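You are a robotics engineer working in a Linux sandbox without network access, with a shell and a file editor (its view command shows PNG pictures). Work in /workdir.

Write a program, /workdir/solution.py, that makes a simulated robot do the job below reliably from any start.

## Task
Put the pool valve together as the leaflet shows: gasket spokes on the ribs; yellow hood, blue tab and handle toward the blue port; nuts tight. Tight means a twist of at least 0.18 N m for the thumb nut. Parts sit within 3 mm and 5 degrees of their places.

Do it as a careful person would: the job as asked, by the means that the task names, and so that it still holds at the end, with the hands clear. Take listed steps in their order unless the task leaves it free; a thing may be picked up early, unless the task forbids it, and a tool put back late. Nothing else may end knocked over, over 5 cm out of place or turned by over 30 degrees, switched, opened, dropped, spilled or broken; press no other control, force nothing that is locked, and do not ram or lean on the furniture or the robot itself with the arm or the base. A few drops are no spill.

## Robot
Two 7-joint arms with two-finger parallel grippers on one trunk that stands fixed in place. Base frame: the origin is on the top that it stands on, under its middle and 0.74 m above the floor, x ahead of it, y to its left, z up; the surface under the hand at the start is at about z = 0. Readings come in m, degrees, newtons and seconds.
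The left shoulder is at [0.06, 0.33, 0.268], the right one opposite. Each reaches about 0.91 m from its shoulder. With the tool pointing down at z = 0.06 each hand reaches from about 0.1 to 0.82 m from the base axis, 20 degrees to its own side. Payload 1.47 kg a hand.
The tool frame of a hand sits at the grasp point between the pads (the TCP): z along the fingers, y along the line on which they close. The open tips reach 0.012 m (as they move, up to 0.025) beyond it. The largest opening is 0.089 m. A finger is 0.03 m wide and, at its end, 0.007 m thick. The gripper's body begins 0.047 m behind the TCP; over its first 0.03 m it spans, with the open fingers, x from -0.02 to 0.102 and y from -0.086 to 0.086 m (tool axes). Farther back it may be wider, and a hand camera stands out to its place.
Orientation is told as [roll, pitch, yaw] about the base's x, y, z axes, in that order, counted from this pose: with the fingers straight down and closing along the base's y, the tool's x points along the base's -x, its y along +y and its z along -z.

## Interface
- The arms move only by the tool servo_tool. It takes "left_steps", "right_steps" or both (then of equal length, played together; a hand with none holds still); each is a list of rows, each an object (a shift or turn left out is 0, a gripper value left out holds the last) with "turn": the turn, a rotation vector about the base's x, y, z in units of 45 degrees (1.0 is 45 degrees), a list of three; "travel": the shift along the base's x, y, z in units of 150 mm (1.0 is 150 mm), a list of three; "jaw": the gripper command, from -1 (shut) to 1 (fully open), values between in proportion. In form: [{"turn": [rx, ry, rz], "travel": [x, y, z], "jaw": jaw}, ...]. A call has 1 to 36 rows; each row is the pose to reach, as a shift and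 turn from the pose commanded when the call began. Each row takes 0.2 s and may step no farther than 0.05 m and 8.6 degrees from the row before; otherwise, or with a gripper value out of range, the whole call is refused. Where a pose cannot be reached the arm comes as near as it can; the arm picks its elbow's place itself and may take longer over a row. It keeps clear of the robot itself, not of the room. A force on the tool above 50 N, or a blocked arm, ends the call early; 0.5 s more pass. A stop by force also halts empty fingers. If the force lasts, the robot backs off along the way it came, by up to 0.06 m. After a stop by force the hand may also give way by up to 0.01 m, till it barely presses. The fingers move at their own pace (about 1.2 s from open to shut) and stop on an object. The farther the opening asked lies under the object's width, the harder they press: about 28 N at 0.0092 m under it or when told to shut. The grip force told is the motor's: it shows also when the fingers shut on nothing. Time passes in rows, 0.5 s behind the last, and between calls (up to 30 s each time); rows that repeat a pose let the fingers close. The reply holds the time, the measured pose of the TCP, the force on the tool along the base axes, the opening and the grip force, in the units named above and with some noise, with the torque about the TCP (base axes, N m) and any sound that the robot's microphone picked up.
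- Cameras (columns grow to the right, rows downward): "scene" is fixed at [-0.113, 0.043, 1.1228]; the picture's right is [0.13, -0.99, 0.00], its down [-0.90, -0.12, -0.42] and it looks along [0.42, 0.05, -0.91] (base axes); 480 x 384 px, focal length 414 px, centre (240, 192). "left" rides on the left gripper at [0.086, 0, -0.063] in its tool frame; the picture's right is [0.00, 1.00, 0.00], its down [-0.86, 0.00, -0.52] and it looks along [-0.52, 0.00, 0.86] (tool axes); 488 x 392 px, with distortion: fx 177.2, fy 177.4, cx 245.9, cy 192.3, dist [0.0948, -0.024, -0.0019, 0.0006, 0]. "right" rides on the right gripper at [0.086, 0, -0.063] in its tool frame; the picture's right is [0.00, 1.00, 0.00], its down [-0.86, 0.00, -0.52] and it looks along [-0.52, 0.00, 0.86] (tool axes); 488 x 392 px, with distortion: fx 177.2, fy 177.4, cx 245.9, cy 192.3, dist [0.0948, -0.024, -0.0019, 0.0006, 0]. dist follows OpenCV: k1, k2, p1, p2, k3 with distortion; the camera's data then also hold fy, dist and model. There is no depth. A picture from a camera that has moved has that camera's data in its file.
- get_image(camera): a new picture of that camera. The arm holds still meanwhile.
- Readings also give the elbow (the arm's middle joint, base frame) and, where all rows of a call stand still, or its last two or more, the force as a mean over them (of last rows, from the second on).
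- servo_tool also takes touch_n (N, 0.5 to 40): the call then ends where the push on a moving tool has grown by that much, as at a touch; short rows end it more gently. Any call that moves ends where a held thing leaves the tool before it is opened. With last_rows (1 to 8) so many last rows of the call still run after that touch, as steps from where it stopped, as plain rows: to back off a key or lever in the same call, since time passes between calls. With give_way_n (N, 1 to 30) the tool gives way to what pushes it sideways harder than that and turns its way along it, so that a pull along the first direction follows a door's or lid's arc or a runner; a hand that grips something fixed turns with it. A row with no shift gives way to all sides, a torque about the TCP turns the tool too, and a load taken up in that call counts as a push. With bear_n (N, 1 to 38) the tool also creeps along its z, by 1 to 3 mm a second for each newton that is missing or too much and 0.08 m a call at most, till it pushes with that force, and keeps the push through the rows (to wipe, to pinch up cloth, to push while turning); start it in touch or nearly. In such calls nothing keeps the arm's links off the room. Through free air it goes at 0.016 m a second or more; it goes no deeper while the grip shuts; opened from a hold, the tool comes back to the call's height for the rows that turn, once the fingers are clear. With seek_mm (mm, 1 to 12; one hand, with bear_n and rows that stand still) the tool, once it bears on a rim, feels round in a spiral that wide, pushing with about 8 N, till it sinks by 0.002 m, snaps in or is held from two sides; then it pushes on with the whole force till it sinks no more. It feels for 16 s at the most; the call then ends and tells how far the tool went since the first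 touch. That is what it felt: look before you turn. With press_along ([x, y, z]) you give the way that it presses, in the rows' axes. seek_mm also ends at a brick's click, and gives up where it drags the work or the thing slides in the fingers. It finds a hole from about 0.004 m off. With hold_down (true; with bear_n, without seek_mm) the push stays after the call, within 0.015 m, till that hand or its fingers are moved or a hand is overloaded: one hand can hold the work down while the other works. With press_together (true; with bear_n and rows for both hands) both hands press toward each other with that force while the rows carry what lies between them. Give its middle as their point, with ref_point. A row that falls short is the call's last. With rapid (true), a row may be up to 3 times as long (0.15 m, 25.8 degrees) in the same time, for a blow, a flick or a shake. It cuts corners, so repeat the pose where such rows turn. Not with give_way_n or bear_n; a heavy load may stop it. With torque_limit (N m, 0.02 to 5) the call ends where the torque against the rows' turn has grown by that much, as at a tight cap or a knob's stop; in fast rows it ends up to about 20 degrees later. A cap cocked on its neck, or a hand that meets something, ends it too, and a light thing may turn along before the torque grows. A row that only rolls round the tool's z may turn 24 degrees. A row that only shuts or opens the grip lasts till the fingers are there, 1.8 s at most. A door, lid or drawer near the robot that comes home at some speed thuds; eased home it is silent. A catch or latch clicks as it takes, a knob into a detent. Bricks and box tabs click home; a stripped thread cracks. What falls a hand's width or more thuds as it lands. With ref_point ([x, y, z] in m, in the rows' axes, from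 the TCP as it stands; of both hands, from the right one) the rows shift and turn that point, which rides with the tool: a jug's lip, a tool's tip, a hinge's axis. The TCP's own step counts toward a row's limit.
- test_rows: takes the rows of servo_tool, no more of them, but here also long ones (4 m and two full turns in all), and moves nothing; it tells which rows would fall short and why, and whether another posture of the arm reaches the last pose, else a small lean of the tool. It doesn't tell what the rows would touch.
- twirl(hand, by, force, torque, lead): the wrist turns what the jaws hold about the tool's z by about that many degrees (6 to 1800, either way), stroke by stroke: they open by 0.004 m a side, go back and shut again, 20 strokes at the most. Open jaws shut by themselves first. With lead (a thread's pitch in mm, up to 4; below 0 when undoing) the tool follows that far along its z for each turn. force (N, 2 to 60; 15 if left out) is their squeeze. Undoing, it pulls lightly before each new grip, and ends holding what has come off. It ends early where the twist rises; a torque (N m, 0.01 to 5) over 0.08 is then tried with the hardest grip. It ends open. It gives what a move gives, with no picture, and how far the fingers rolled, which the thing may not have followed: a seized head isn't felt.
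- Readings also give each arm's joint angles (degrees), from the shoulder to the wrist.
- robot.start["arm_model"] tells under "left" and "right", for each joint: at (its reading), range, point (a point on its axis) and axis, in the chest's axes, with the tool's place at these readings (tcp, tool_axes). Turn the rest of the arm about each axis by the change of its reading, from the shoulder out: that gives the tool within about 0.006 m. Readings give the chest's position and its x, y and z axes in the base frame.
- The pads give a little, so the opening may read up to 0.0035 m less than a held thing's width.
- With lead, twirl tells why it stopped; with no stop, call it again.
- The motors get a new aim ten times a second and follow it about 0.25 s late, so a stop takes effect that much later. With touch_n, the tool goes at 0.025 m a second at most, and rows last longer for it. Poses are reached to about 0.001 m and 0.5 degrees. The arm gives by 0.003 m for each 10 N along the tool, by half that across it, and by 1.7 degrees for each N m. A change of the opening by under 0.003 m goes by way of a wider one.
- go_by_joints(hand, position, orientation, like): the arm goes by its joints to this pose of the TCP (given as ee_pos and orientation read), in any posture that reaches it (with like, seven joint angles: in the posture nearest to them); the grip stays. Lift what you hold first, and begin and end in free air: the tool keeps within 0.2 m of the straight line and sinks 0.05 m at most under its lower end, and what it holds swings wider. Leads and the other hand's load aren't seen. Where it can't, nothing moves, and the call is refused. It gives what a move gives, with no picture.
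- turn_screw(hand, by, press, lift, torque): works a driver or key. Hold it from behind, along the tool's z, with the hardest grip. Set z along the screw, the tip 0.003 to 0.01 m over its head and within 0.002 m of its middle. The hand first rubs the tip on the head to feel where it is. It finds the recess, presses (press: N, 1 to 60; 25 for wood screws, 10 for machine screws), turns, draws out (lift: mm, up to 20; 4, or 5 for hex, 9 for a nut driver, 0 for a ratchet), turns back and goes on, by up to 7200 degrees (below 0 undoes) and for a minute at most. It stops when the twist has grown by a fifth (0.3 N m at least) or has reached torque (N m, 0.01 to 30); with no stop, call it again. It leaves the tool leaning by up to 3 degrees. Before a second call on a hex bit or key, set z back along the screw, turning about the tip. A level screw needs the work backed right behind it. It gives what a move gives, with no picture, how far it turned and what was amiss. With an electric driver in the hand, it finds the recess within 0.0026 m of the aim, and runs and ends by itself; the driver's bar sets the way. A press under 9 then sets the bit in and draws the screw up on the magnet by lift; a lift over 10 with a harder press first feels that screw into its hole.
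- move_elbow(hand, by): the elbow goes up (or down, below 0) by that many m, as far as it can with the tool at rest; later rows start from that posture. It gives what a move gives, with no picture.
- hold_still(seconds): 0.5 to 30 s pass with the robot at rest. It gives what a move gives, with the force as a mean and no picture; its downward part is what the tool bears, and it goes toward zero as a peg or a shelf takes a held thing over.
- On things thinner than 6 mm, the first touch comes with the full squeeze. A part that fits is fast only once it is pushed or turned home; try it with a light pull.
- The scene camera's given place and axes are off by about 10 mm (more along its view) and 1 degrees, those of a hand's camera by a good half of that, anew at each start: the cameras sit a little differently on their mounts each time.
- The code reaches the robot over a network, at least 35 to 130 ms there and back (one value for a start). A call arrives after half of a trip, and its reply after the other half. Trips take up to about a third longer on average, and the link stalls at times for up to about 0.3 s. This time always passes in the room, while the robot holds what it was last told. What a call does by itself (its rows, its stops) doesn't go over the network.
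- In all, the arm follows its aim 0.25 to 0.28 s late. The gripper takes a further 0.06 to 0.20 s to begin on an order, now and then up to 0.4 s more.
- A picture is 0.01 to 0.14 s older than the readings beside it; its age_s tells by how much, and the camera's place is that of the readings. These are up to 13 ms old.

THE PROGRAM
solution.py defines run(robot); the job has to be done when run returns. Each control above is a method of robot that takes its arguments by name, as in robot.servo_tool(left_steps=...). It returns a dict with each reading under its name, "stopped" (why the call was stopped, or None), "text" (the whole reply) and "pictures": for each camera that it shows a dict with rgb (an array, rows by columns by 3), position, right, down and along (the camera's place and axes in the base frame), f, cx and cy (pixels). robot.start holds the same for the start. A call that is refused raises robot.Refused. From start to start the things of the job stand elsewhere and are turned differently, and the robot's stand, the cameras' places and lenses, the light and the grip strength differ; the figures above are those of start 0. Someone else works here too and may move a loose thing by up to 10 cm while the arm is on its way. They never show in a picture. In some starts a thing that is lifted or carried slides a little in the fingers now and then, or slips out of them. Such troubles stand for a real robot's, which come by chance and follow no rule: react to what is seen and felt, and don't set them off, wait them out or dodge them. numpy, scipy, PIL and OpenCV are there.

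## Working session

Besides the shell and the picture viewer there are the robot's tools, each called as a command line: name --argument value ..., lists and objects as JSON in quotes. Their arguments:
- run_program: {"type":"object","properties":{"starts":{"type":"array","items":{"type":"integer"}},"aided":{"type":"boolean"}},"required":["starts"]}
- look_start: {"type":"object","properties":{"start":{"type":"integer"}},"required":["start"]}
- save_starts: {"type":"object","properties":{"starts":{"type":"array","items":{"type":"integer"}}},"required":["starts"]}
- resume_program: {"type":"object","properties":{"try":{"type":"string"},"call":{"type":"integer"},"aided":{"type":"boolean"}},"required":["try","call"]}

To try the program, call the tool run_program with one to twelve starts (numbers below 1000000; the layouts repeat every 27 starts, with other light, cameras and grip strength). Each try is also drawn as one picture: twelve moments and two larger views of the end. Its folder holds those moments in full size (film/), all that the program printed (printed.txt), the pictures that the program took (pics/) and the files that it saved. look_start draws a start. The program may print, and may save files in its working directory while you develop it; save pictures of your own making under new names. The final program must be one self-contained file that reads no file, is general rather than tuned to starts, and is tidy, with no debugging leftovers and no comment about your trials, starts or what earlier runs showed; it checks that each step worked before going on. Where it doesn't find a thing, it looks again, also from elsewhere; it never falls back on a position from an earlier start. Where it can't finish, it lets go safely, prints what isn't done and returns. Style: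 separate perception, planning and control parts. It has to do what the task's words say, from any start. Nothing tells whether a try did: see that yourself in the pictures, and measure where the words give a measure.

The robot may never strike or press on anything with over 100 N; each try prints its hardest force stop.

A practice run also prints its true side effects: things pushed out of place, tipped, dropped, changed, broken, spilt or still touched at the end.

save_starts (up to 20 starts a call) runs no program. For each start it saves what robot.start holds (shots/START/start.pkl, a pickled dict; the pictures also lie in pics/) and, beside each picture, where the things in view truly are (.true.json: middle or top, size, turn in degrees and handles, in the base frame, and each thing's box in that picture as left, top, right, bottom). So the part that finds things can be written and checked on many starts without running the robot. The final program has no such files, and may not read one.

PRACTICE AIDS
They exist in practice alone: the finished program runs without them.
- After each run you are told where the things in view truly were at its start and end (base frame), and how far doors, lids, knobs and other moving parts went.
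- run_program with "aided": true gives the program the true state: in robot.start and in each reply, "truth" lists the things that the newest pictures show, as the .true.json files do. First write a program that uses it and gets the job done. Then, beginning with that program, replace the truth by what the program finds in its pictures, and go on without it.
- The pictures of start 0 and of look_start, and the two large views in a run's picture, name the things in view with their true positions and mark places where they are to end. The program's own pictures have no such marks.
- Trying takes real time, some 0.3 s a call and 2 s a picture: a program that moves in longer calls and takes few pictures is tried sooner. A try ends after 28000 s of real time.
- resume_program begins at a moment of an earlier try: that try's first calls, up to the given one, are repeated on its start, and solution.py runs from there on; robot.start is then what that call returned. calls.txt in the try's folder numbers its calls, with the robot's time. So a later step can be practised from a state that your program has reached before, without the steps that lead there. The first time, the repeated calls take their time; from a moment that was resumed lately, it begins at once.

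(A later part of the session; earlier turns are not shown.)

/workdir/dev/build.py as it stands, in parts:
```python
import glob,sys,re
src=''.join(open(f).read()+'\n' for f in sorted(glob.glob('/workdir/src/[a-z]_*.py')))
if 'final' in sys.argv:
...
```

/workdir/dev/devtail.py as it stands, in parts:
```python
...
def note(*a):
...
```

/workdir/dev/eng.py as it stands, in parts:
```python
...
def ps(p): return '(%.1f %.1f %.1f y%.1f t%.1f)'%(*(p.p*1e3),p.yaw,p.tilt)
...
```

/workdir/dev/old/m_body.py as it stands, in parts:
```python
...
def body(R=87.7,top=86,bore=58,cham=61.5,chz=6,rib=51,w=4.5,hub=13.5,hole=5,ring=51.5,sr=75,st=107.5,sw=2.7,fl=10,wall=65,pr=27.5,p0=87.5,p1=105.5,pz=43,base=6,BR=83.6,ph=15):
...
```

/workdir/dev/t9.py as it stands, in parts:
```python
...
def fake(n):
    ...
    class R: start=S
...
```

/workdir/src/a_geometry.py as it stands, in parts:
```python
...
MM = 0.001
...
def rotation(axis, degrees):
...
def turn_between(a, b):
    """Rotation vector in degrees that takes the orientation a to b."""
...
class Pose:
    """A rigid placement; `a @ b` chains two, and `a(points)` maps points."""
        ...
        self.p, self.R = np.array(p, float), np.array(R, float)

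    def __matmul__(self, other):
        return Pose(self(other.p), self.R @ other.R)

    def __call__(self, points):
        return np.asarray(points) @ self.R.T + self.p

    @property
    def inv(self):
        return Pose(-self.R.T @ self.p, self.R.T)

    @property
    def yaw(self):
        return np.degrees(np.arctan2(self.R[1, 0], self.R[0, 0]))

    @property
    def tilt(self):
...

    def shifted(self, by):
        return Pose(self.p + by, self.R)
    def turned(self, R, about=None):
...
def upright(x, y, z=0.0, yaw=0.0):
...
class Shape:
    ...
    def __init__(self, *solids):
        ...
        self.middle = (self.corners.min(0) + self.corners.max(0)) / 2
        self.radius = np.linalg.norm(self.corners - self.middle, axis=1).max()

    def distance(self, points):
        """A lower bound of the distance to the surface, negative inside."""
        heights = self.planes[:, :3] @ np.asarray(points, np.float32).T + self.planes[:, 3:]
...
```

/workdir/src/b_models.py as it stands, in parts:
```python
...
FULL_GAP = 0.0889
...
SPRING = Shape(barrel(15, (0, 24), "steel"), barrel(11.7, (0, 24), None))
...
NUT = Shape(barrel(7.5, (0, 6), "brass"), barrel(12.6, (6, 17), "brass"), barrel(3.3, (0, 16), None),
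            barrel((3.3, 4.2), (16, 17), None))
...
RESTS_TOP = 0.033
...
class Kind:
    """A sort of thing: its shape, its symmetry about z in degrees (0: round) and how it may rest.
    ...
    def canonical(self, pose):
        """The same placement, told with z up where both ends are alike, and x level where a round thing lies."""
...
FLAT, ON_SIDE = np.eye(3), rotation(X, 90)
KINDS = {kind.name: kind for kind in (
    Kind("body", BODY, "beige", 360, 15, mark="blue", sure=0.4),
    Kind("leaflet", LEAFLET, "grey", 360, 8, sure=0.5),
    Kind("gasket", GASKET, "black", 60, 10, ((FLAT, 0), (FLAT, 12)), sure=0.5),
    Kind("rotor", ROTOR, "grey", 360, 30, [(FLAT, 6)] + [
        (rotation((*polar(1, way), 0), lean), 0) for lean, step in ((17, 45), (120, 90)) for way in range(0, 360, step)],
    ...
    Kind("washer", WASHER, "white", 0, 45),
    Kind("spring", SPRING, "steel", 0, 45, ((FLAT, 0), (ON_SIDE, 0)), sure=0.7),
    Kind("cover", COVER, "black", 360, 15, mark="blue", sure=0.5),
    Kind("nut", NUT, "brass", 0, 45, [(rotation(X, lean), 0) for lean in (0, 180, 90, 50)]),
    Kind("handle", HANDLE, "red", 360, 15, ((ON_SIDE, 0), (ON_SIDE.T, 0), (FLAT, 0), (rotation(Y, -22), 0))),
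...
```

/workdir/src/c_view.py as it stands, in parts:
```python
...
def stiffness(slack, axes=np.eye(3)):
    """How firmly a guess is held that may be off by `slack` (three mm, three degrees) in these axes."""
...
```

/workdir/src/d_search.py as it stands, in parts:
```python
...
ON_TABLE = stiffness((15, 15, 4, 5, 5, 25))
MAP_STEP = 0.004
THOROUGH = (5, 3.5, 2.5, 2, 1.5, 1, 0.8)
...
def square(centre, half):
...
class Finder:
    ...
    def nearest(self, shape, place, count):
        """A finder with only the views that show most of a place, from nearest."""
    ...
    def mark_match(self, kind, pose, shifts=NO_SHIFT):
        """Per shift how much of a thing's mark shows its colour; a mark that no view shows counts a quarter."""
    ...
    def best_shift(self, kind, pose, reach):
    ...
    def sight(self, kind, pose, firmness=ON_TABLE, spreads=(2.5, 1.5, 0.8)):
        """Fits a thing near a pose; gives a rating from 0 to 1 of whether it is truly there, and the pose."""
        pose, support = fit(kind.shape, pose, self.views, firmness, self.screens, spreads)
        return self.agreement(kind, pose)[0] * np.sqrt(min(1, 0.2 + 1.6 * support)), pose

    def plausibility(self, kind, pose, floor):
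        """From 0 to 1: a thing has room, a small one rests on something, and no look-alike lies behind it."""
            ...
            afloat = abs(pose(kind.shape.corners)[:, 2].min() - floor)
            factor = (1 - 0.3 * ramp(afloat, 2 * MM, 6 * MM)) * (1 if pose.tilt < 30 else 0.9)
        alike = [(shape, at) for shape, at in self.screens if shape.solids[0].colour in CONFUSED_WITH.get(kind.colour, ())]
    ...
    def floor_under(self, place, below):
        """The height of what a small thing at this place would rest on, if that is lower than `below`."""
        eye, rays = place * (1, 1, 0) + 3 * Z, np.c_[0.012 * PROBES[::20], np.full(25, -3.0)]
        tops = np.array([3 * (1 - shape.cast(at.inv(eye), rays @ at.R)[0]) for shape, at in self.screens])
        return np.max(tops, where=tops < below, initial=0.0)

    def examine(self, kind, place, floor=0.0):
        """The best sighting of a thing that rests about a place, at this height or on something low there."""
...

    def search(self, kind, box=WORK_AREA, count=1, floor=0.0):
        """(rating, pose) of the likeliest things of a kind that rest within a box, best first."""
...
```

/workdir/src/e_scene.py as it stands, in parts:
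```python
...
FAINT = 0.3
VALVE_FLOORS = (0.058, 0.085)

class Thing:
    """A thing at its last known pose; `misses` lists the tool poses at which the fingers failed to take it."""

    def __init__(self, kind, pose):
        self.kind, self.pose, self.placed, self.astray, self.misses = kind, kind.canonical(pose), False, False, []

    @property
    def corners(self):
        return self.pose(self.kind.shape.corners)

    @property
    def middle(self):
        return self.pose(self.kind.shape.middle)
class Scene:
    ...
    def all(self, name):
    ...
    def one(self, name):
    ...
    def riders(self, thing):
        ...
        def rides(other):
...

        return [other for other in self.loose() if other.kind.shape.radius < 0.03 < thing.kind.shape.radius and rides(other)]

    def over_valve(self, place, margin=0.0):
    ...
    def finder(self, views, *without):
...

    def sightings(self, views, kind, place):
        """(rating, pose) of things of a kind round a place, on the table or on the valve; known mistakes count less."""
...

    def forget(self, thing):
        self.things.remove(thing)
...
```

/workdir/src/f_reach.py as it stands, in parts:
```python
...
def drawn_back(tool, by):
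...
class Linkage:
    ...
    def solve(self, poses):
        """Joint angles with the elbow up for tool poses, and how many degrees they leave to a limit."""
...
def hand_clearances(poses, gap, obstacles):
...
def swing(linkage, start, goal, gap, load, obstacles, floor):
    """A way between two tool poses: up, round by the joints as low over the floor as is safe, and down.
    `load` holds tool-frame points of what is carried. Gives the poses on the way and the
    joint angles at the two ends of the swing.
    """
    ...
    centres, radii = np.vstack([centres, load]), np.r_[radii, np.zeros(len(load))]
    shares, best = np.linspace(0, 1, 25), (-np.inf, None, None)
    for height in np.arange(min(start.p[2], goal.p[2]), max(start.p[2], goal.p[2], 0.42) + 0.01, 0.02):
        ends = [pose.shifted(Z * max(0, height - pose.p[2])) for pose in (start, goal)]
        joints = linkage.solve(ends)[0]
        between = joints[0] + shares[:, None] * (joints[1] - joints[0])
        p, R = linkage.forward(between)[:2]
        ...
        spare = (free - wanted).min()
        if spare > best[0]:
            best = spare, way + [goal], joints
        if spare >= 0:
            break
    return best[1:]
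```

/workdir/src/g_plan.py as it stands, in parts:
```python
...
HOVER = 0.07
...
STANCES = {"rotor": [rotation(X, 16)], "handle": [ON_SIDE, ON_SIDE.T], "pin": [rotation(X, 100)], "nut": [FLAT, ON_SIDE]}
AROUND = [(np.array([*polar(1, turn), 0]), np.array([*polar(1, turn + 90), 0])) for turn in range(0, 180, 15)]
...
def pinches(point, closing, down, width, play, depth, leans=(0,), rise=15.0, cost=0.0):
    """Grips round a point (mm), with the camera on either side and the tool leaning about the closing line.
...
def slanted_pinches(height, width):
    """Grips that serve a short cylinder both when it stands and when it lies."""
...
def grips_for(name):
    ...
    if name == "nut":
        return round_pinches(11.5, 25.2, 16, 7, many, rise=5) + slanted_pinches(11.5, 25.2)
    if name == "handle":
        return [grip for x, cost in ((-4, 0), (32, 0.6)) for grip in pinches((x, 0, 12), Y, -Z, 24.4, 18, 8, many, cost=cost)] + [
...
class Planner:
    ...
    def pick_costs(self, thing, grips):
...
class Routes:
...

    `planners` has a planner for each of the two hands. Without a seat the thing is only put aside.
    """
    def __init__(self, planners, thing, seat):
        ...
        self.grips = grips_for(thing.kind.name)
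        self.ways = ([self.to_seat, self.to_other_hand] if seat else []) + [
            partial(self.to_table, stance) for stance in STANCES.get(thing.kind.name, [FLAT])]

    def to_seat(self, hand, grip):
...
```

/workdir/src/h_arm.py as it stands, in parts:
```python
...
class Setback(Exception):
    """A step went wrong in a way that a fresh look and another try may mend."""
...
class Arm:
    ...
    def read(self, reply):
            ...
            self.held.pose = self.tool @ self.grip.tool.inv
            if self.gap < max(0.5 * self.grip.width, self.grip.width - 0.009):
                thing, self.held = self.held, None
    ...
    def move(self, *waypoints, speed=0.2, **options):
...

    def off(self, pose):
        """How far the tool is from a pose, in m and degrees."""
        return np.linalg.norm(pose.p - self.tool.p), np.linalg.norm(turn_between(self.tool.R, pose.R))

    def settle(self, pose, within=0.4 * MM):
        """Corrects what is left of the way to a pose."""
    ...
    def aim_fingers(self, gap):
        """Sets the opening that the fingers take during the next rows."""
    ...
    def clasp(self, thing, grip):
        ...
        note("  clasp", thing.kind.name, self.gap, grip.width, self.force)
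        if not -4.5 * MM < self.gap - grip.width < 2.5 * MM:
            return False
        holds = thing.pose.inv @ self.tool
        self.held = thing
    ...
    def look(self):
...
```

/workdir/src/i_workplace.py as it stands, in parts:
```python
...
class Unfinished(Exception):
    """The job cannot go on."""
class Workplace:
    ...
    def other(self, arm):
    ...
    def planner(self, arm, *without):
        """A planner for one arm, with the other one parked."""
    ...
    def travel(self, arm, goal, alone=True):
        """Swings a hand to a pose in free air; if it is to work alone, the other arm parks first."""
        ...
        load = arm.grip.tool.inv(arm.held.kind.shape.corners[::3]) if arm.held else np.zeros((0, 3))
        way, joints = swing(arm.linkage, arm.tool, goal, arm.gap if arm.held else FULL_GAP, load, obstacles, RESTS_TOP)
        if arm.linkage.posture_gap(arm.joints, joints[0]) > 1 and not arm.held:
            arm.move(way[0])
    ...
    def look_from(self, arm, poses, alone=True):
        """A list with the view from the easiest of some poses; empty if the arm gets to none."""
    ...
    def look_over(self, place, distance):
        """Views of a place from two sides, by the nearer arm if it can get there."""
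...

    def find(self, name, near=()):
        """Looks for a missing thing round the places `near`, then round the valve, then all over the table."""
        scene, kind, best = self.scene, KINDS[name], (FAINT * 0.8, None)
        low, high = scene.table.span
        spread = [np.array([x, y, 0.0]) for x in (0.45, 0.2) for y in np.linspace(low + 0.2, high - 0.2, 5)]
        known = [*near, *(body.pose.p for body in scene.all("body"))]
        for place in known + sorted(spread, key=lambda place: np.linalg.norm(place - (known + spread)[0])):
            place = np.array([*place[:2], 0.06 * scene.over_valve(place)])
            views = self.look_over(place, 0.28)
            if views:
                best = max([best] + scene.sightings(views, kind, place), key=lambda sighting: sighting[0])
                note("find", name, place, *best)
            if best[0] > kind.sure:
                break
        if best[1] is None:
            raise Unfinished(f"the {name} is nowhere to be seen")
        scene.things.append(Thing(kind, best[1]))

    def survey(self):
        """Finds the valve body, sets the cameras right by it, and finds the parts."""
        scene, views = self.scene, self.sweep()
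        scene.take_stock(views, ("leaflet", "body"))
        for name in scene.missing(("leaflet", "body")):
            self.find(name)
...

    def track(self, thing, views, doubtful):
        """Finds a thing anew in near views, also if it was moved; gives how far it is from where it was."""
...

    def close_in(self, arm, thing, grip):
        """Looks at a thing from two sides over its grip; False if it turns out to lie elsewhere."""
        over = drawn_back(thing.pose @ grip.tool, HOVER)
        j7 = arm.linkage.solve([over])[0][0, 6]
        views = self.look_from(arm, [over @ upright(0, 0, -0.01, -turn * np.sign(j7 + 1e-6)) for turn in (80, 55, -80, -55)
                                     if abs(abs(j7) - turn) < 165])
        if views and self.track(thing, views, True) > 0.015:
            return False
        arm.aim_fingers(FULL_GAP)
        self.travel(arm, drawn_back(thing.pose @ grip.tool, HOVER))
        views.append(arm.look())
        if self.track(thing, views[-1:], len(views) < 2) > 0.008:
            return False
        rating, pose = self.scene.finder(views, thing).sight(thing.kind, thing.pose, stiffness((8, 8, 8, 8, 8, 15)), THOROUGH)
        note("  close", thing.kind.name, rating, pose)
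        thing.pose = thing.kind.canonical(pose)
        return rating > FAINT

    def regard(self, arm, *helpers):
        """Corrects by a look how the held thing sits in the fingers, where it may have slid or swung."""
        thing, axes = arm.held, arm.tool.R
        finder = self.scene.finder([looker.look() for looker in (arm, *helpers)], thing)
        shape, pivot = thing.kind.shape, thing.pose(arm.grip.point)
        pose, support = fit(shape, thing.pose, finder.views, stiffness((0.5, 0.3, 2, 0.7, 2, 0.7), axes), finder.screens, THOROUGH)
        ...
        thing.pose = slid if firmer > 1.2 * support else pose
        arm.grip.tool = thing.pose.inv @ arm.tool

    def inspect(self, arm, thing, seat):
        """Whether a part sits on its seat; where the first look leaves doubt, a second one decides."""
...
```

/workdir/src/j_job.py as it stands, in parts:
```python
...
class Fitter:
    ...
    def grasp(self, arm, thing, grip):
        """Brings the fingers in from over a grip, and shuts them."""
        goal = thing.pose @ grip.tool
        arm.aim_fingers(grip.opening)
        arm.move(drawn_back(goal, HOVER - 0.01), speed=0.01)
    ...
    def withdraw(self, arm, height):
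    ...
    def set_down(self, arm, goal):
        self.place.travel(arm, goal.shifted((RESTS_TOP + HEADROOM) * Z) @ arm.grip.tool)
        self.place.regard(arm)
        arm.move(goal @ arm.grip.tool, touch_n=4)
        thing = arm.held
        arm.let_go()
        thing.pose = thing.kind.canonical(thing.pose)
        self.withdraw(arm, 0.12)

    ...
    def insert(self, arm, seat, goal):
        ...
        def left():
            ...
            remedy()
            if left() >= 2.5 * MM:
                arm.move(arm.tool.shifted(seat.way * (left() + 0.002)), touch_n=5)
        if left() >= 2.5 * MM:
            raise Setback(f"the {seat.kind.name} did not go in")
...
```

```bash
cd /workdir && cat > dev/ed.py <<'E'
def sub(f,a,b):
    f='/workdir/'+f; s=open(f).read(); assert a in s,(f,a); open(f,'w').write(s.replace(a,b))
def cut(f,a,b,new):
    f='/workdir/'+f; s=open(f).read(); i=s.index(a); j=s.index(b,i) if b else len(s); open(f,'w').write(s[:i]+new+s[j:])
E
cd dev && python3 - <<'E'
from ed import *
f='src/d_search.py'
sub(f,'MAP_STEP = 0.004','SETTLED = stiffness((8, 8, 0.7, 1, 1, 12))\nMAP_STEP = 0.004')
sub(f,'''gives a rating from 0 to 1 of whether''','''gives a rating, 0 to about 1, of whether''')
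sub(f,'np.sqrt(min(1, 0.2 + 1.6 * support))','np.sqrt(0.2 + 1.6 * support)')
sub(f,'(1 if pose.tilt < 30 else 0.9)','(1 if pose.tilt < 30 else 0.85 if pose.tilt < 70 else 0.95)')
sub(f,'for shape, at in self.screens])\n        return np.max(tops','for shape, at in self.screens if not shape.small])\n        return np.max(tops')
cut(f,'    def examine(','    def search(','''    def guesses(self, kind, place, floor, reach):
        """For each way of resting about a place the few (pose, floor) that cover the thing's colour best."""
        floors = {floor, self.floor_under(place, floor + RESTS_TOP)} if kind.shape.small else {floor}
        tried = sorted(((*self.best_shift(kind, pose.shifted(place + floor * Z), reach), floor)
                        for floor in floors for pose in kind.resting_poses), key=lambda guess: -guess[0])
        stances = {}
        for match, pose, floor in tried:
            stance = np.r_[pose.R[:, 2], pose.p[2] / 0.03, pose.R[:, 0] * (kind.shape.radius > 0.1) / 2]
            alike = stances.setdefault((round(pose.tilt), floor), [])
            if match > max(0.15, 0.7 * tried[0][0]) and len(alike) < 4 and not any(np.allclose(stance, s, atol=0.1) for s in alike):
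                alike.append(stance)
                yield pose, floor

    def examine(self, kind, place, floor=0.0):
        """The best sighting of a thing that rests about a place, at this height or on something low there."""
        shape, best = kind.shape, (0.0, Pose(place), floor)
        reach, near = min(0.45 * shape.radius, 0.1), self.nearest(shape, place, 3)
        for pose, floor in self.nearest(shape, place, 1).guesses(kind, place, floor, reach):
            turns = (0,) if shape.small else np.array([0, -1, 1]) * kind.yaw_step / 3
            _, pose = max((near.best_shift(kind, pose.turned(rotation(Z, turn), pose(shape.middle)), reach / 3)
                           for turn in turns), key=lambda guess: guess[0])
            if kind.mark:
                pose = max((pose @ upright(0, 0, 0, turn) for turn in range(0, 360, 10)),
                           key=lambda turned: self.mark_match(kind, turned).max())
            rating, pose = near.sight(kind, pose, SETTLED if shape.small else ON_TABLE)
            best = max(best, (rating * near.plausibility(kind, pose, floor), pose, floor), key=lambda sighting: sighting[0])
        rating, pose, floor = best
        if rating and shape.small:
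            askew_rating, askew = near.sight(kind, pose)
            askew_rating *= 0.9 * near.plausibility(kind, askew, floor)
            return max((rating, pose), (askew_rating, askew), key=lambda sighting: sighting[0])
        return rating, pose

    def follow(self, kind, pose):
        """The best sighting of a thing last seen at a pose, which may have been misjudged or moved."""
        place = pose(kind.shape.middle) * (1, 1, 0)
        floor = max(0.0, pose(kind.shape.corners)[:, 2].min() - 0.002)
        rating, pose = self.sight(kind, self.best_shift(kind, pose, 0.008)[1], spreads=THOROUGH)
        rating *= self.plausibility(kind, pose, self.floor_under(place, floor + 0.008))
        sightings = [(rating * (0.88 if kind.shape.small else 1), pose)]
        if kind.shape.small or rating < kind.sure + 0.15:
            sightings.append(self.examine(kind, place, self.floor_under(place, floor + 0.008) * (floor > RESTS_TOP)))
        if max(rating for rating, _ in sightings) < kind.sure:
            sightings += self.search(kind, square(place, 0.13))
        return max(sightings, key=lambda sighting: sighting[0])

''')
sub('src/a_geometry.py','''axis=1).max()

    def distance''','''axis=1).max()
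        self.small = self.radius < 0.03

    def distance''')
sub('src/b_models.py','Kind("spring", SPRING, "steel", 0, 45,','Kind("spring", SPRING, "steel", 0, 30,')
sub('src/b_models.py','Kind("nut", NUT, "brass", 0, 45,','Kind("nut", NUT, "brass", 0, 24,')
f='src/e_scene.py'
sub(f,'if other.kind.shape.radius < 0.03 < thing.kind.shape.radius and rides(other)]','if other.kind.shape.small and not thing.kind.shape.small and rides(other)]')
cut(f,'class Thing:','    @property\n    def corners','''class Thing:
    """A thing at its last known pose, with the near views that show it there.

    `misses` lists the tool poses at which the fingers failed to take it, and `doubts` counts
    the signs that it is not held as supposed.
    """

    def __init__(self, kind, pose):
        self.kind, self.pose, self.views, self.misses = kind, kind.canonical(pose), [], []
        self.placed, self.astray, self.doubts = False, False, 0

''')
sub(f,'''    def forget(self, thing):''','''    def track(self, thing, *views):
        """Finds a thing anew with further near views, also if it was moved meanwhile; gives the rating."""
        kind, old = thing.kind, thing.views[-2:]
        thing.views = old + list(views)
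        rating, pose = self.finder(thing.views, thing).follow(kind, thing.pose)
        if old and rating < kind.sure + 0.1:
            newer, moved = self.finder(views, thing).follow(kind, thing.pose)
            if newer > rating + 0.1 and np.linalg.norm(moved(kind.shape.middle) - thing.middle) > 0.008:
                rating, pose, thing.views = newer, moved, list(views)
        note("  track", kind.name, rating, pose, len(thing.views))
        if rating > FAINT:
            thing.pose = kind.canonical(pose)
        return rating

    def forget(self, thing):''')

f='src/f_reach.py'
sub(f,'''    joint angles at the two ends of the swing.''','''    joint angles at the two ends of the swing, or None if there is no safe way.''')
sub(f,'''(-np.inf, None, None)
''','''(-np.inf, None)
''')
sub(f,'''        joints = linkage.solve(ends)[0]
''','''        joints, room = linkage.solve(ends)
''')
sub(f,'''        if spare > best[0]:
            best = spare, way + [goal], joints
        if spare >= 0:
            break
    return best[1:]''','''        if spare > best[0] and room[1] >= 0 and free[-1] > 0 and (free > np.minimum(wanted, 0.006) - 0.002).all():
            best = spare, (way + [goal], joints)
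            if spare >= 0:
                break
    return best[1]''')

f='src/g_plan.py'
sub(f,'''+ slanted_pinches(11.5, 25.2)
''','''+ slanted_pinches(11.5, 25.2) + [
            grip for _, closing in AROUND[::6] for grip in pinches((0, 0, 11.5), closing, Z, 25.2, 14, 4.3, (-45, 45), 4.3)]
''')
sub(f,'''        self.ways = ([self.to_seat, self.to_other_hand] if seat else []) + [
            partial(self.to_table, stance) for stance in STANCES.get(thing.kind.name, [FLAT])]
''','''        onward = [self.to_seat, self.to_other_hand] if seat else []
        aside = [partial(self.to_table, stance) for stance in STANCES.get(thing.kind.name, [FLAT])]
        self.ways = aside + onward if thing.doubts > 1 else onward + aside
''')
sub(f,'''Without a seat the thing is only put aside.''','''Without a seat the thing is only put aside,
    and one whose hold is in doubt goes by the table if it can.''')

f='src/h_arm.py'
sub(f,'if self.gap < max(0.5 * self.grip.width, self.grip.width - 0.009):','if self.gap < max(0.5 * self.grip.width, self.grip.width - 0.009) or reading["gripper_force"] < 5:')
sub(f,'< 2.5 * MM:\n            return False\n        holds','< 1.8 * MM:\n            return False\n        holds')
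sub(f,'''        return np.linalg.norm(pose.p - self.tool.p), np.linalg.norm(turn_between(self.tool.R, pose.R))''','''        return self.tool.apart(pose)''')
sub('src/a_geometry.py','''    def shifted(self, by):''','''    def apart(self, other):
        """How far another pose is from this one, in m and degrees."""
        return np.linalg.norm(other.p - self.p), np.linalg.norm(turn_between(self.R, other.R))

    def shifted(self, by):''')
cut(f,'    def off(self, pose):','    def settle','')
import re
for g in ('src/h_arm.py','src/i_workplace.py','src/j_job.py'):
    s=open('/workdir/'+g).read(); s=re.sub(r'(\w+)\.off\(',r'\1.tool.apart(',s); open('/workdir/'+g,'w').write(s)

f='src/i_workplace.py'
sub(f,'''        way, joints = swing(arm.linkage, arm.tool, goal, arm.gap if arm.held else FULL_GAP, load, obstacles, RESTS_TOP)
''','''        gap = arm.gap if arm.held else max(arm.gap, (arm.jaw + 1) / 2 * FULL_GAP)
        plan = swing(arm.linkage, arm.tool, goal, gap, load, obstacles, RESTS_TOP)
        if plan is None or goal.tilt < 110 or hand_clearances([goal], gap, obstacles)[0] < 0:
            raise Setback(f"the {arm.side} arm has no clear way")
        way, joints = plan
''')
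cut(f,'    def find(self','    def survey','''    def find(self, name, near=()):
        """Looks for a missing thing round the places `near`, then round the valve, then all over the table."""
        scene, kind, best = self.scene, KINDS[name], (FAINT, None)
        low, high = scene.table.span
        spread = [np.array([x, y, 0.0]) for x in (0.45, 0.2) for y in np.linspace(low + 0.2, high - 0.2, 5)]
        known = [*near, *(body.pose.p for body in scene.all("body"))]
        for place in known + sorted(spread, key=lambda place: np.linalg.norm(place - (known + spread)[0])):
            views = self.look_over(np.array([*place[:2], 0.06 * scene.over_valve(place)]), 0.26)
            rating, pose = max(scene.sightings(views, kind, place), key=lambda sighting: sighting[0], default=(0, None))
            note("find", name, place, rating, pose)
            if rating > 0.7 * FAINT:
                thing = Thing(kind, pose)
                closer = self.look_over(thing.middle, 0.16 + shape_size(kind)) if rating < kind.sure else []
                if closer:
                    rating = scene.track(thing, *closer) * scene.trust(kind, thing.pose)
                best = max(best, (rating, thing), key=lambda sighting: sighting[0])
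            if best[0] > kind.sure:
                break
        if best[1] is None:
            raise Unfinished(f"the {name} is nowhere to be seen")
        scene.things.append(best[1])

'''.replace('shape_size(kind)','kind.shape.radius / 2'))
cut(f,'    def track(','    def regard','''    def close_in(self, arm, thing, grip):
        """Looks at a thing from two sides over its grip; False if it turns out to lie otherwise than supposed."""
        planned, ratings = thing.pose @ grip.tool, []
        over = drawn_back(planned, HOVER)
        j7 = arm.linkage.solve([over])[0][0, 6]
        sides = [over @ upright(0, 0, -0.01, -turn * np.sign(j7 + 1e-6)) for turn in (80, 55, -80, -55)
                 if abs(abs(j7) - turn) < 165]
        for last in (False, True):
            if last:
                arm.aim_fingers(FULL_GAP)
                self.travel(arm, drawn_back(thing.pose @ grip.tool, HOVER))
            views = [arm.look()] if last else self.look_from(arm, sides)
            ratings += [self.scene.track(thing, *views)] if views else []
            shift, turn = planned.apart(thing.pose @ grip.tool)
            if shift > 0.012 or turn > 12:
                return False
        if ratings[-1] < FAINT:
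            thing.astray = True
            raise Setback(f"the {thing.kind.name} is not where it was seen")
        return np.isfinite(self.planner(arm, thing).pick_costs(thing, [grip])[0])

''')
sub(f,'''        arm.grip.tool = thing.pose.inv @ arm.tool
''','''        arm.grip.tool = thing.pose.inv @ arm.tool
        return max(support, firmer)
''')
sub(f,'where it may have slid or swung."""','where it may have slid or swung.\n\n        Gives the share of its edges that were found.\n        """')
f='src/e_scene.py'
cut(f,'    def sightings(','    def track(','''    def trust(self, kind, pose):
        """Less than 1 where such a thing was supposed before and then not found."""
        middle = pose(kind.shape.middle)
        return 0.8 ** sum(wrong is kind and np.linalg.norm(middle - at) < 0.015 for wrong, at in self.mistakes)

    def sightings(self, views, kind, place):
        """(rating, pose) of things of a kind round a place, on the table or on the valve."""
        found = self.finder(views).search(kind, square(place, 0.2)) if views else []
        if views and self.over_valve(place, 0.12):
            box = square(self.one("body").pose.p, 0.1)
            found += [sighting for floor in VALVE_FLOORS for sighting in self.finder(views).search(kind, box, 1, floor)]
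        return [(rating * self.trust(kind, pose), pose) for rating, pose in found]

''')
f='src/j_job.py'
sub(f,'''        goal = thing.pose @ grip.tool
        arm.aim_fingers(grip.opening)''','''        goal, thing.views = thing.pose @ grip.tool, []
        if arm.tool.apart(drawn_back(goal, HOVER))[0] > 0.025:
            raise Setback(f"the {thing.kind.name} is not in front of the fingers")
        arm.aim_fingers(grip.opening)''')
sub(f,'''        thing.pose = thing.kind.canonical(thing.pose)
        self.withdraw(arm, 0.12)''','''        thing.pose, thing.doubts = thing.kind.canonical(thing.pose), 0
        self.withdraw(arm, 0.12)''')
sub(f,'''        self.place.regard(arm)
        arm.move(start @ arm.grip.tool, speed=0.05)''','''        if self.place.regard(arm) < 0.27 and not arm.held.doubts:
            arm.held.doubts = 2
            raise Setback(f"the {seat.kind.name} is not held as planned")
        arm.move(start @ arm.grip.tool, speed=0.05)''')
sub(f,'''        if left() >= 2.5 * MM:
            raise Setback''','''        if left() >= 2.5 * MM:
            arm.held.doubts += 1
            raise Setback''')
E
cd .. && sed -i 's/thing.pose, thing.doubts = thing.kind.canonical(thing.pose), 0/thing.pose, thing.doubts = thing.kind.canonical(thing.pose), min(thing.doubts, 1)/' src/j_job.py && python3 dev/build.py && cat dev/t5.py && cat > dev/t14.py <<'E'
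from t9 import *
F=fake(17); sc=F.scene; th=sc.one('handle'); print(ps(th.pose),th.middle,[ (t.kind.name,(t.middle*1e3).round()) for t in sc.things if np.linalg.norm(t.middle-th.middle)<0.15])
G=grips_for('handle')
for a in F.arms:
    pl=F.place.planner(a,th); print(a.side,pl.pick_costs(th,G).round(1))
    T=[th.pose@g.tool for g in G]; print(hand_clearances(T,0.04,pl.obstacles).round(3)[20:]*1e3); print(a.linkage.solve(T)[1].round()[20:])
E
OPENBLAS_NUM_THREADS=1 python3 dev/t14.py
```

```text
1995 lines
from t4 import *
LOUD[0]='-v' in sys.argv
ims=[]
for n in (10,5,18,11):
    t0=time.process_time()
    st,arms,V=survey_views(f'008_start{n}')
    for s,a in arms.items(): a.camera.find_mount(V[s][:4]); a.camera.learn_tint(V[s][:4])
    sc=Scene([a.linkage.shoulder for a in arms.values()]); views=V['left'][:4]+V['right'][:4]; close=V['left'][4:8]+V['right'][-4:] if n!=10 else []
    sc.table=Table(views,sc.solids()); sc.take_stock(views,('leaflet','body'))
    print(n,'body',ps(sc.one('body').pose),sc.table.span)
    if close: print(sc.calibrate(close),ps(sc.one('body').pose))
    views+=close; sc.refit(sc.one('leaflet'),views); sc.table=Table(views,sc.solids()); sc.take_stock(views)
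    print(compare(sc,n),'cpu',time.process_time()-t0)
    m=table_map(views,'steel',WORK_AREA,0.01,[(t.kind.shape,t.pose) for t in sc.things if t.kind.name not in('pin','washer','spring')]+sc.fixtures,0.003)[0]
    ims.append((cv2.merge([m*255.,(sc.table.rest_distances==0)*255.,(sc.table.inside(table_grid(WORK_AREA,MAP_STEP))>0.03)*80.])).astype(np.uint8)[::-1,::-1])
mont(ims,'/tmp/a.png',2,1.6)
(565.3 3.0 13.0 y93.0 t90.0) [0.56 0.05 0.01] [('handle', array([559.,  49.,  13.])), ('nut', array([484., 105.,   9.])), ('nut', array([567., -69.,   9.]))]
left [inf inf inf inf inf inf inf inf inf inf inf inf inf inf inf inf inf inf inf inf inf inf inf inf inf inf inf inf inf inf inf inf inf inf inf inf inf inf inf inf inf inf inf inf inf inf inf inf inf
 inf inf inf inf inf inf inf inf inf inf inf]
[-11.  -9. -10.  -9. -10. -11. -10.  -9. -10.  -9. -10.  -9.  -9.  -9.  -9. -10.  -9.  -9.  -9.  -9. -13. -12. -13. -12. -12. -13. -13. -12. -12. -12. -10. -10. -10. -10.  -9. -10. -10. -10.  -9.
 -10.]
[52. 73. 41. 71. 37. 80. 73. 75. 64. 71. -1. -1. -1. -1. -1. -1. -1. -1. -1. -1. 58. 69. 44. 67. 38. 76. 79. 69. 72. 67. -1. -1. -1. -1. -1. -1. -1. -1. -1. -1.]
right [inf inf inf inf inf inf inf inf inf inf inf inf inf inf inf inf inf inf inf inf inf inf inf inf inf inf inf inf inf inf inf inf inf inf inf inf inf inf inf inf inf inf inf inf inf inf inf inf inf
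 inf inf inf inf inf inf inf inf inf inf inf]
[-11.  -9. -10.  -9. -10. -11. -10.  -9. -10.  -9. -10.  -9.  -9.  -9.  -9. -10.  -9.  -9.  -9.  -9. -13. -12. -13. -12. -12. -13. -13. -12. -12. -12. -10. -10. -10. -10.  -9. -10. -10. -10.  -9.
 -10.]
[73. 65. 78. 47. 79. 53. 70. 43. 79. 40. -1. -1. -1. -1. -1. -1. -1. -1. -1. -1. 64. 43. 71. -1. 74. 48. 63. 42. 74. -1. -1. -1. -1. -1. -1. -1. -1. -1. -1. -1.]
```

```bash
cd /workdir; ls; wc -l src/*.py; cat dev/build.py; cat dev/devtail.py
```

```text
dev
pics
runs
shots
solution.py
src
start0
  216 src/a_geometry.py
  123 src/b_models.py
  208 src/c_view.py
  215 src/d_search.py
  130 src/e_scene.py
  186 src/f_reach.py
  258 src/g_plan.py
  117 src/h_arm.py
  204 src/i_workplace.py
  248 src/j_job.py
 1905 total
import glob,sys,re
src=''.join(open(f).read()+'\n' for f in sorted(glob.glob('/workdir/src/[a-z]_*.py')))
if 'final' in sys.argv:
    import ast
    lines=src.split('\n'); drop=set()
    for n in ast.walk(ast.parse(src)):
        if isinstance(n,ast.Expr) and isinstance(n.value,ast.Call) and getattr(n.value.func,'id','')=='note': drop|=set(range(n.lineno-1,n.end_lineno))
    src='\n'.join(l for i,l in enumerate(lines) if i not in drop).rstrip()+'\n'
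else:
    for extra in sys.argv[1:]:
        if extra.startswith('resume='):
            run,call=extra[7:].split(':'); src+='RESUME=%r\n'%glob.glob(f'/workdir/runs/{run}*/state_{call}.pkl')[0]
        elif extra=='noscrew': src+='SKIP_SCREW=True\n'
        elif extra.startswith('stop='): src+='STOP_AT=%s\n'%extra[5:]
        else: src+=open(extra).read()
    src+=open('/workdir/dev/devtail.py').read()
compile(src,'solution.py','exec'); open('/workdir/solution.py','w').write(src); print(len(src.split('\n')),'lines')


# ---- development only ----
import pickle, time, traceback
_CLOCK = [0.0]
def _ps(a):
    if isinstance(a, Pose): return '(%.1f %.1f %.1f y%.1f t%.1f)' % (*(a.p * 1e3), a.yaw, a.tilt)
    if isinstance(a, (float, np.floating)): return '%.4g' % a
    if isinstance(a, np.ndarray): return np.array2string(a, precision=4 if np.abs(a).max(initial=0) < 1 else 2, suppress_small=True, max_line_width=300)
    return str(a)
_TRUTH = []
def note(*a):
    extra = ''
    poses = [x for x in a if isinstance(x, Pose)]
    if len(a) > 1 and isinstance(a[1], str) and a[1] in KINDS and poses:
        mid = poses[0](KINDS[a[1]].shape.middle)
        c = [t for t in _TRUTH if t['name'].split()[-1] == a[1]]
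        if c:
            t = min(c, key=lambda t: np.linalg.norm(t['centre'] - mid))
            extra = '| err %s true y%.0f t%.0f' % (np.round((mid - t['centre']) * 1e3, 1), t['yaw'], t['tilt'])
    print('%6.1f' % _CLOCK[0], *[_ps(x) for x in a], extra, file=_NOTES, flush=True)
_NOTES = open('notes.txt', 'w')
class _Recorder:
    def __init__(s, robot):
        s._r = robot; s.start = robot.start; s.Refused = robot.Refused; s._f = open('log.pkl', 'wb'); s._n = 0
        pickle.dump(('start', {}, dict(robot.start)), s._f)
    def __getattr__(s, name):
        def call(**kw):
            s._n += 1
            try: r = getattr(s._r, name)(**kw)
            except s.Refused as e:
                pickle.dump((name, kw, 'REFUSED ' + str(e)), s._f); s._f.flush(); note('REFUSED', s._n, name, e); raise
            pickle.dump((name, kw, dict(r)), s._f); s._f.flush()
            _CLOCK[0] = r.get('clock', _CLOCK[0])
            if name == 'get_image':
                note('  picture', s._n, kw['camera'])
                t = r.get('truth') or []
                _TRUTH[:] = t.get('things', []) if isinstance(t, dict) else t
            elif r.get('stopped') or 'sound' in r.get('text', ''): note('   call', s._n, name, r.get('stopped'), [l for l in r['text'].split('\n') if 'sound' in l])
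            return r
        return call
_run = run
def run(robot):
    t = time.time(); c = time.process_time()
    try: _run(_Recorder(robot))
    except Exception: print(traceback.format_exc()[-700:]); traceback.print_exc(file=_NOTES)
    note('END real', time.time() - t, 'cpu', time.process_time() - c); print('END clock %.0f real %.0f' % (_CLOCK[0], time.time() - t))
def _save_state(F, name):
    sc = F.scene
    pickle.dump(dict(things=[(t.kind.name, t.pose.p, t.pose.R, t.placed) for t in sc.things], table=dict(vars(sc.table)),
                     cams=[(a.camera.mount.p, a.camera.mount.R, a.camera.table_tint) for a in F.place.arms],
                     model=F.robot.start['arm_model']), open(name, 'wb'))
def _load_state(F, name):
    S = pickle.load(open(name, 'rb')); sc = F.scene
    for n, p, R, placed in S['things']:
        t = Thing(KINDS[n], Pose(p, R)); t.placed = placed; sc.things.append(t)
    sc.table = Table.__new__(Table); vars(sc.table).update(S['table']); vars(sc.table).setdefault('clutter_distances', sc.table.rest_distances)
    for a, (p, R, tint) in zip(F.place.arms, S['cams']): a.camera.mount, a.camera.table_tint = Pose(p, R), tint
_fit_part = Fitter.fit_part
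def _fit_part_saving(F, seat):
    done = sum(t.placed for t in F.scene.things)
    index = [np.allclose(s.pose.p, seat.pose.p) for s in seats_on(F.scene.one('body').pose)].index(True)
    if index < done and globals().get('RESUME'): return
    if index >= globals().get('STOP_AT', 99): raise SystemError('stop')
    _save_state(F, 'state_%d.pkl' % F.robot._n); note('STEP', index, seat.kind.name, 'after call', F.robot._n)
    _fit_part(F, seat)
Fitter.fit_part = _fit_part_saving
if globals().get('SKIP_SCREW'):
    def _no_tighten(F, seat, run_down): return min(F.arms, key=lambda a: np.linalg.norm(a.tool.p - seat.pose.p))
    Fitter.tighten = _no_tighten
    _inspect = Workplace.inspect
    Workplace.inspect = lambda W, arm, thing, seat: seat.kind.name == 'nut' or _inspect(W, arm, thing, seat)
if globals().get('RESUME'):
    _init = Fitter.__init__
    def _init2(F, robot):
        robot.start = dict(robot.start); robot.start.setdefault('arm_model', pickle.load(open(RESUME, 'rb'))['model'])
        robot._n = int(RESUME.split('_')[-1][:-4])
        _init(F, robot); _load_state(F, RESUME)
    Fitter.__init__ = _init2; Workplace.survey = lambda s: None
```

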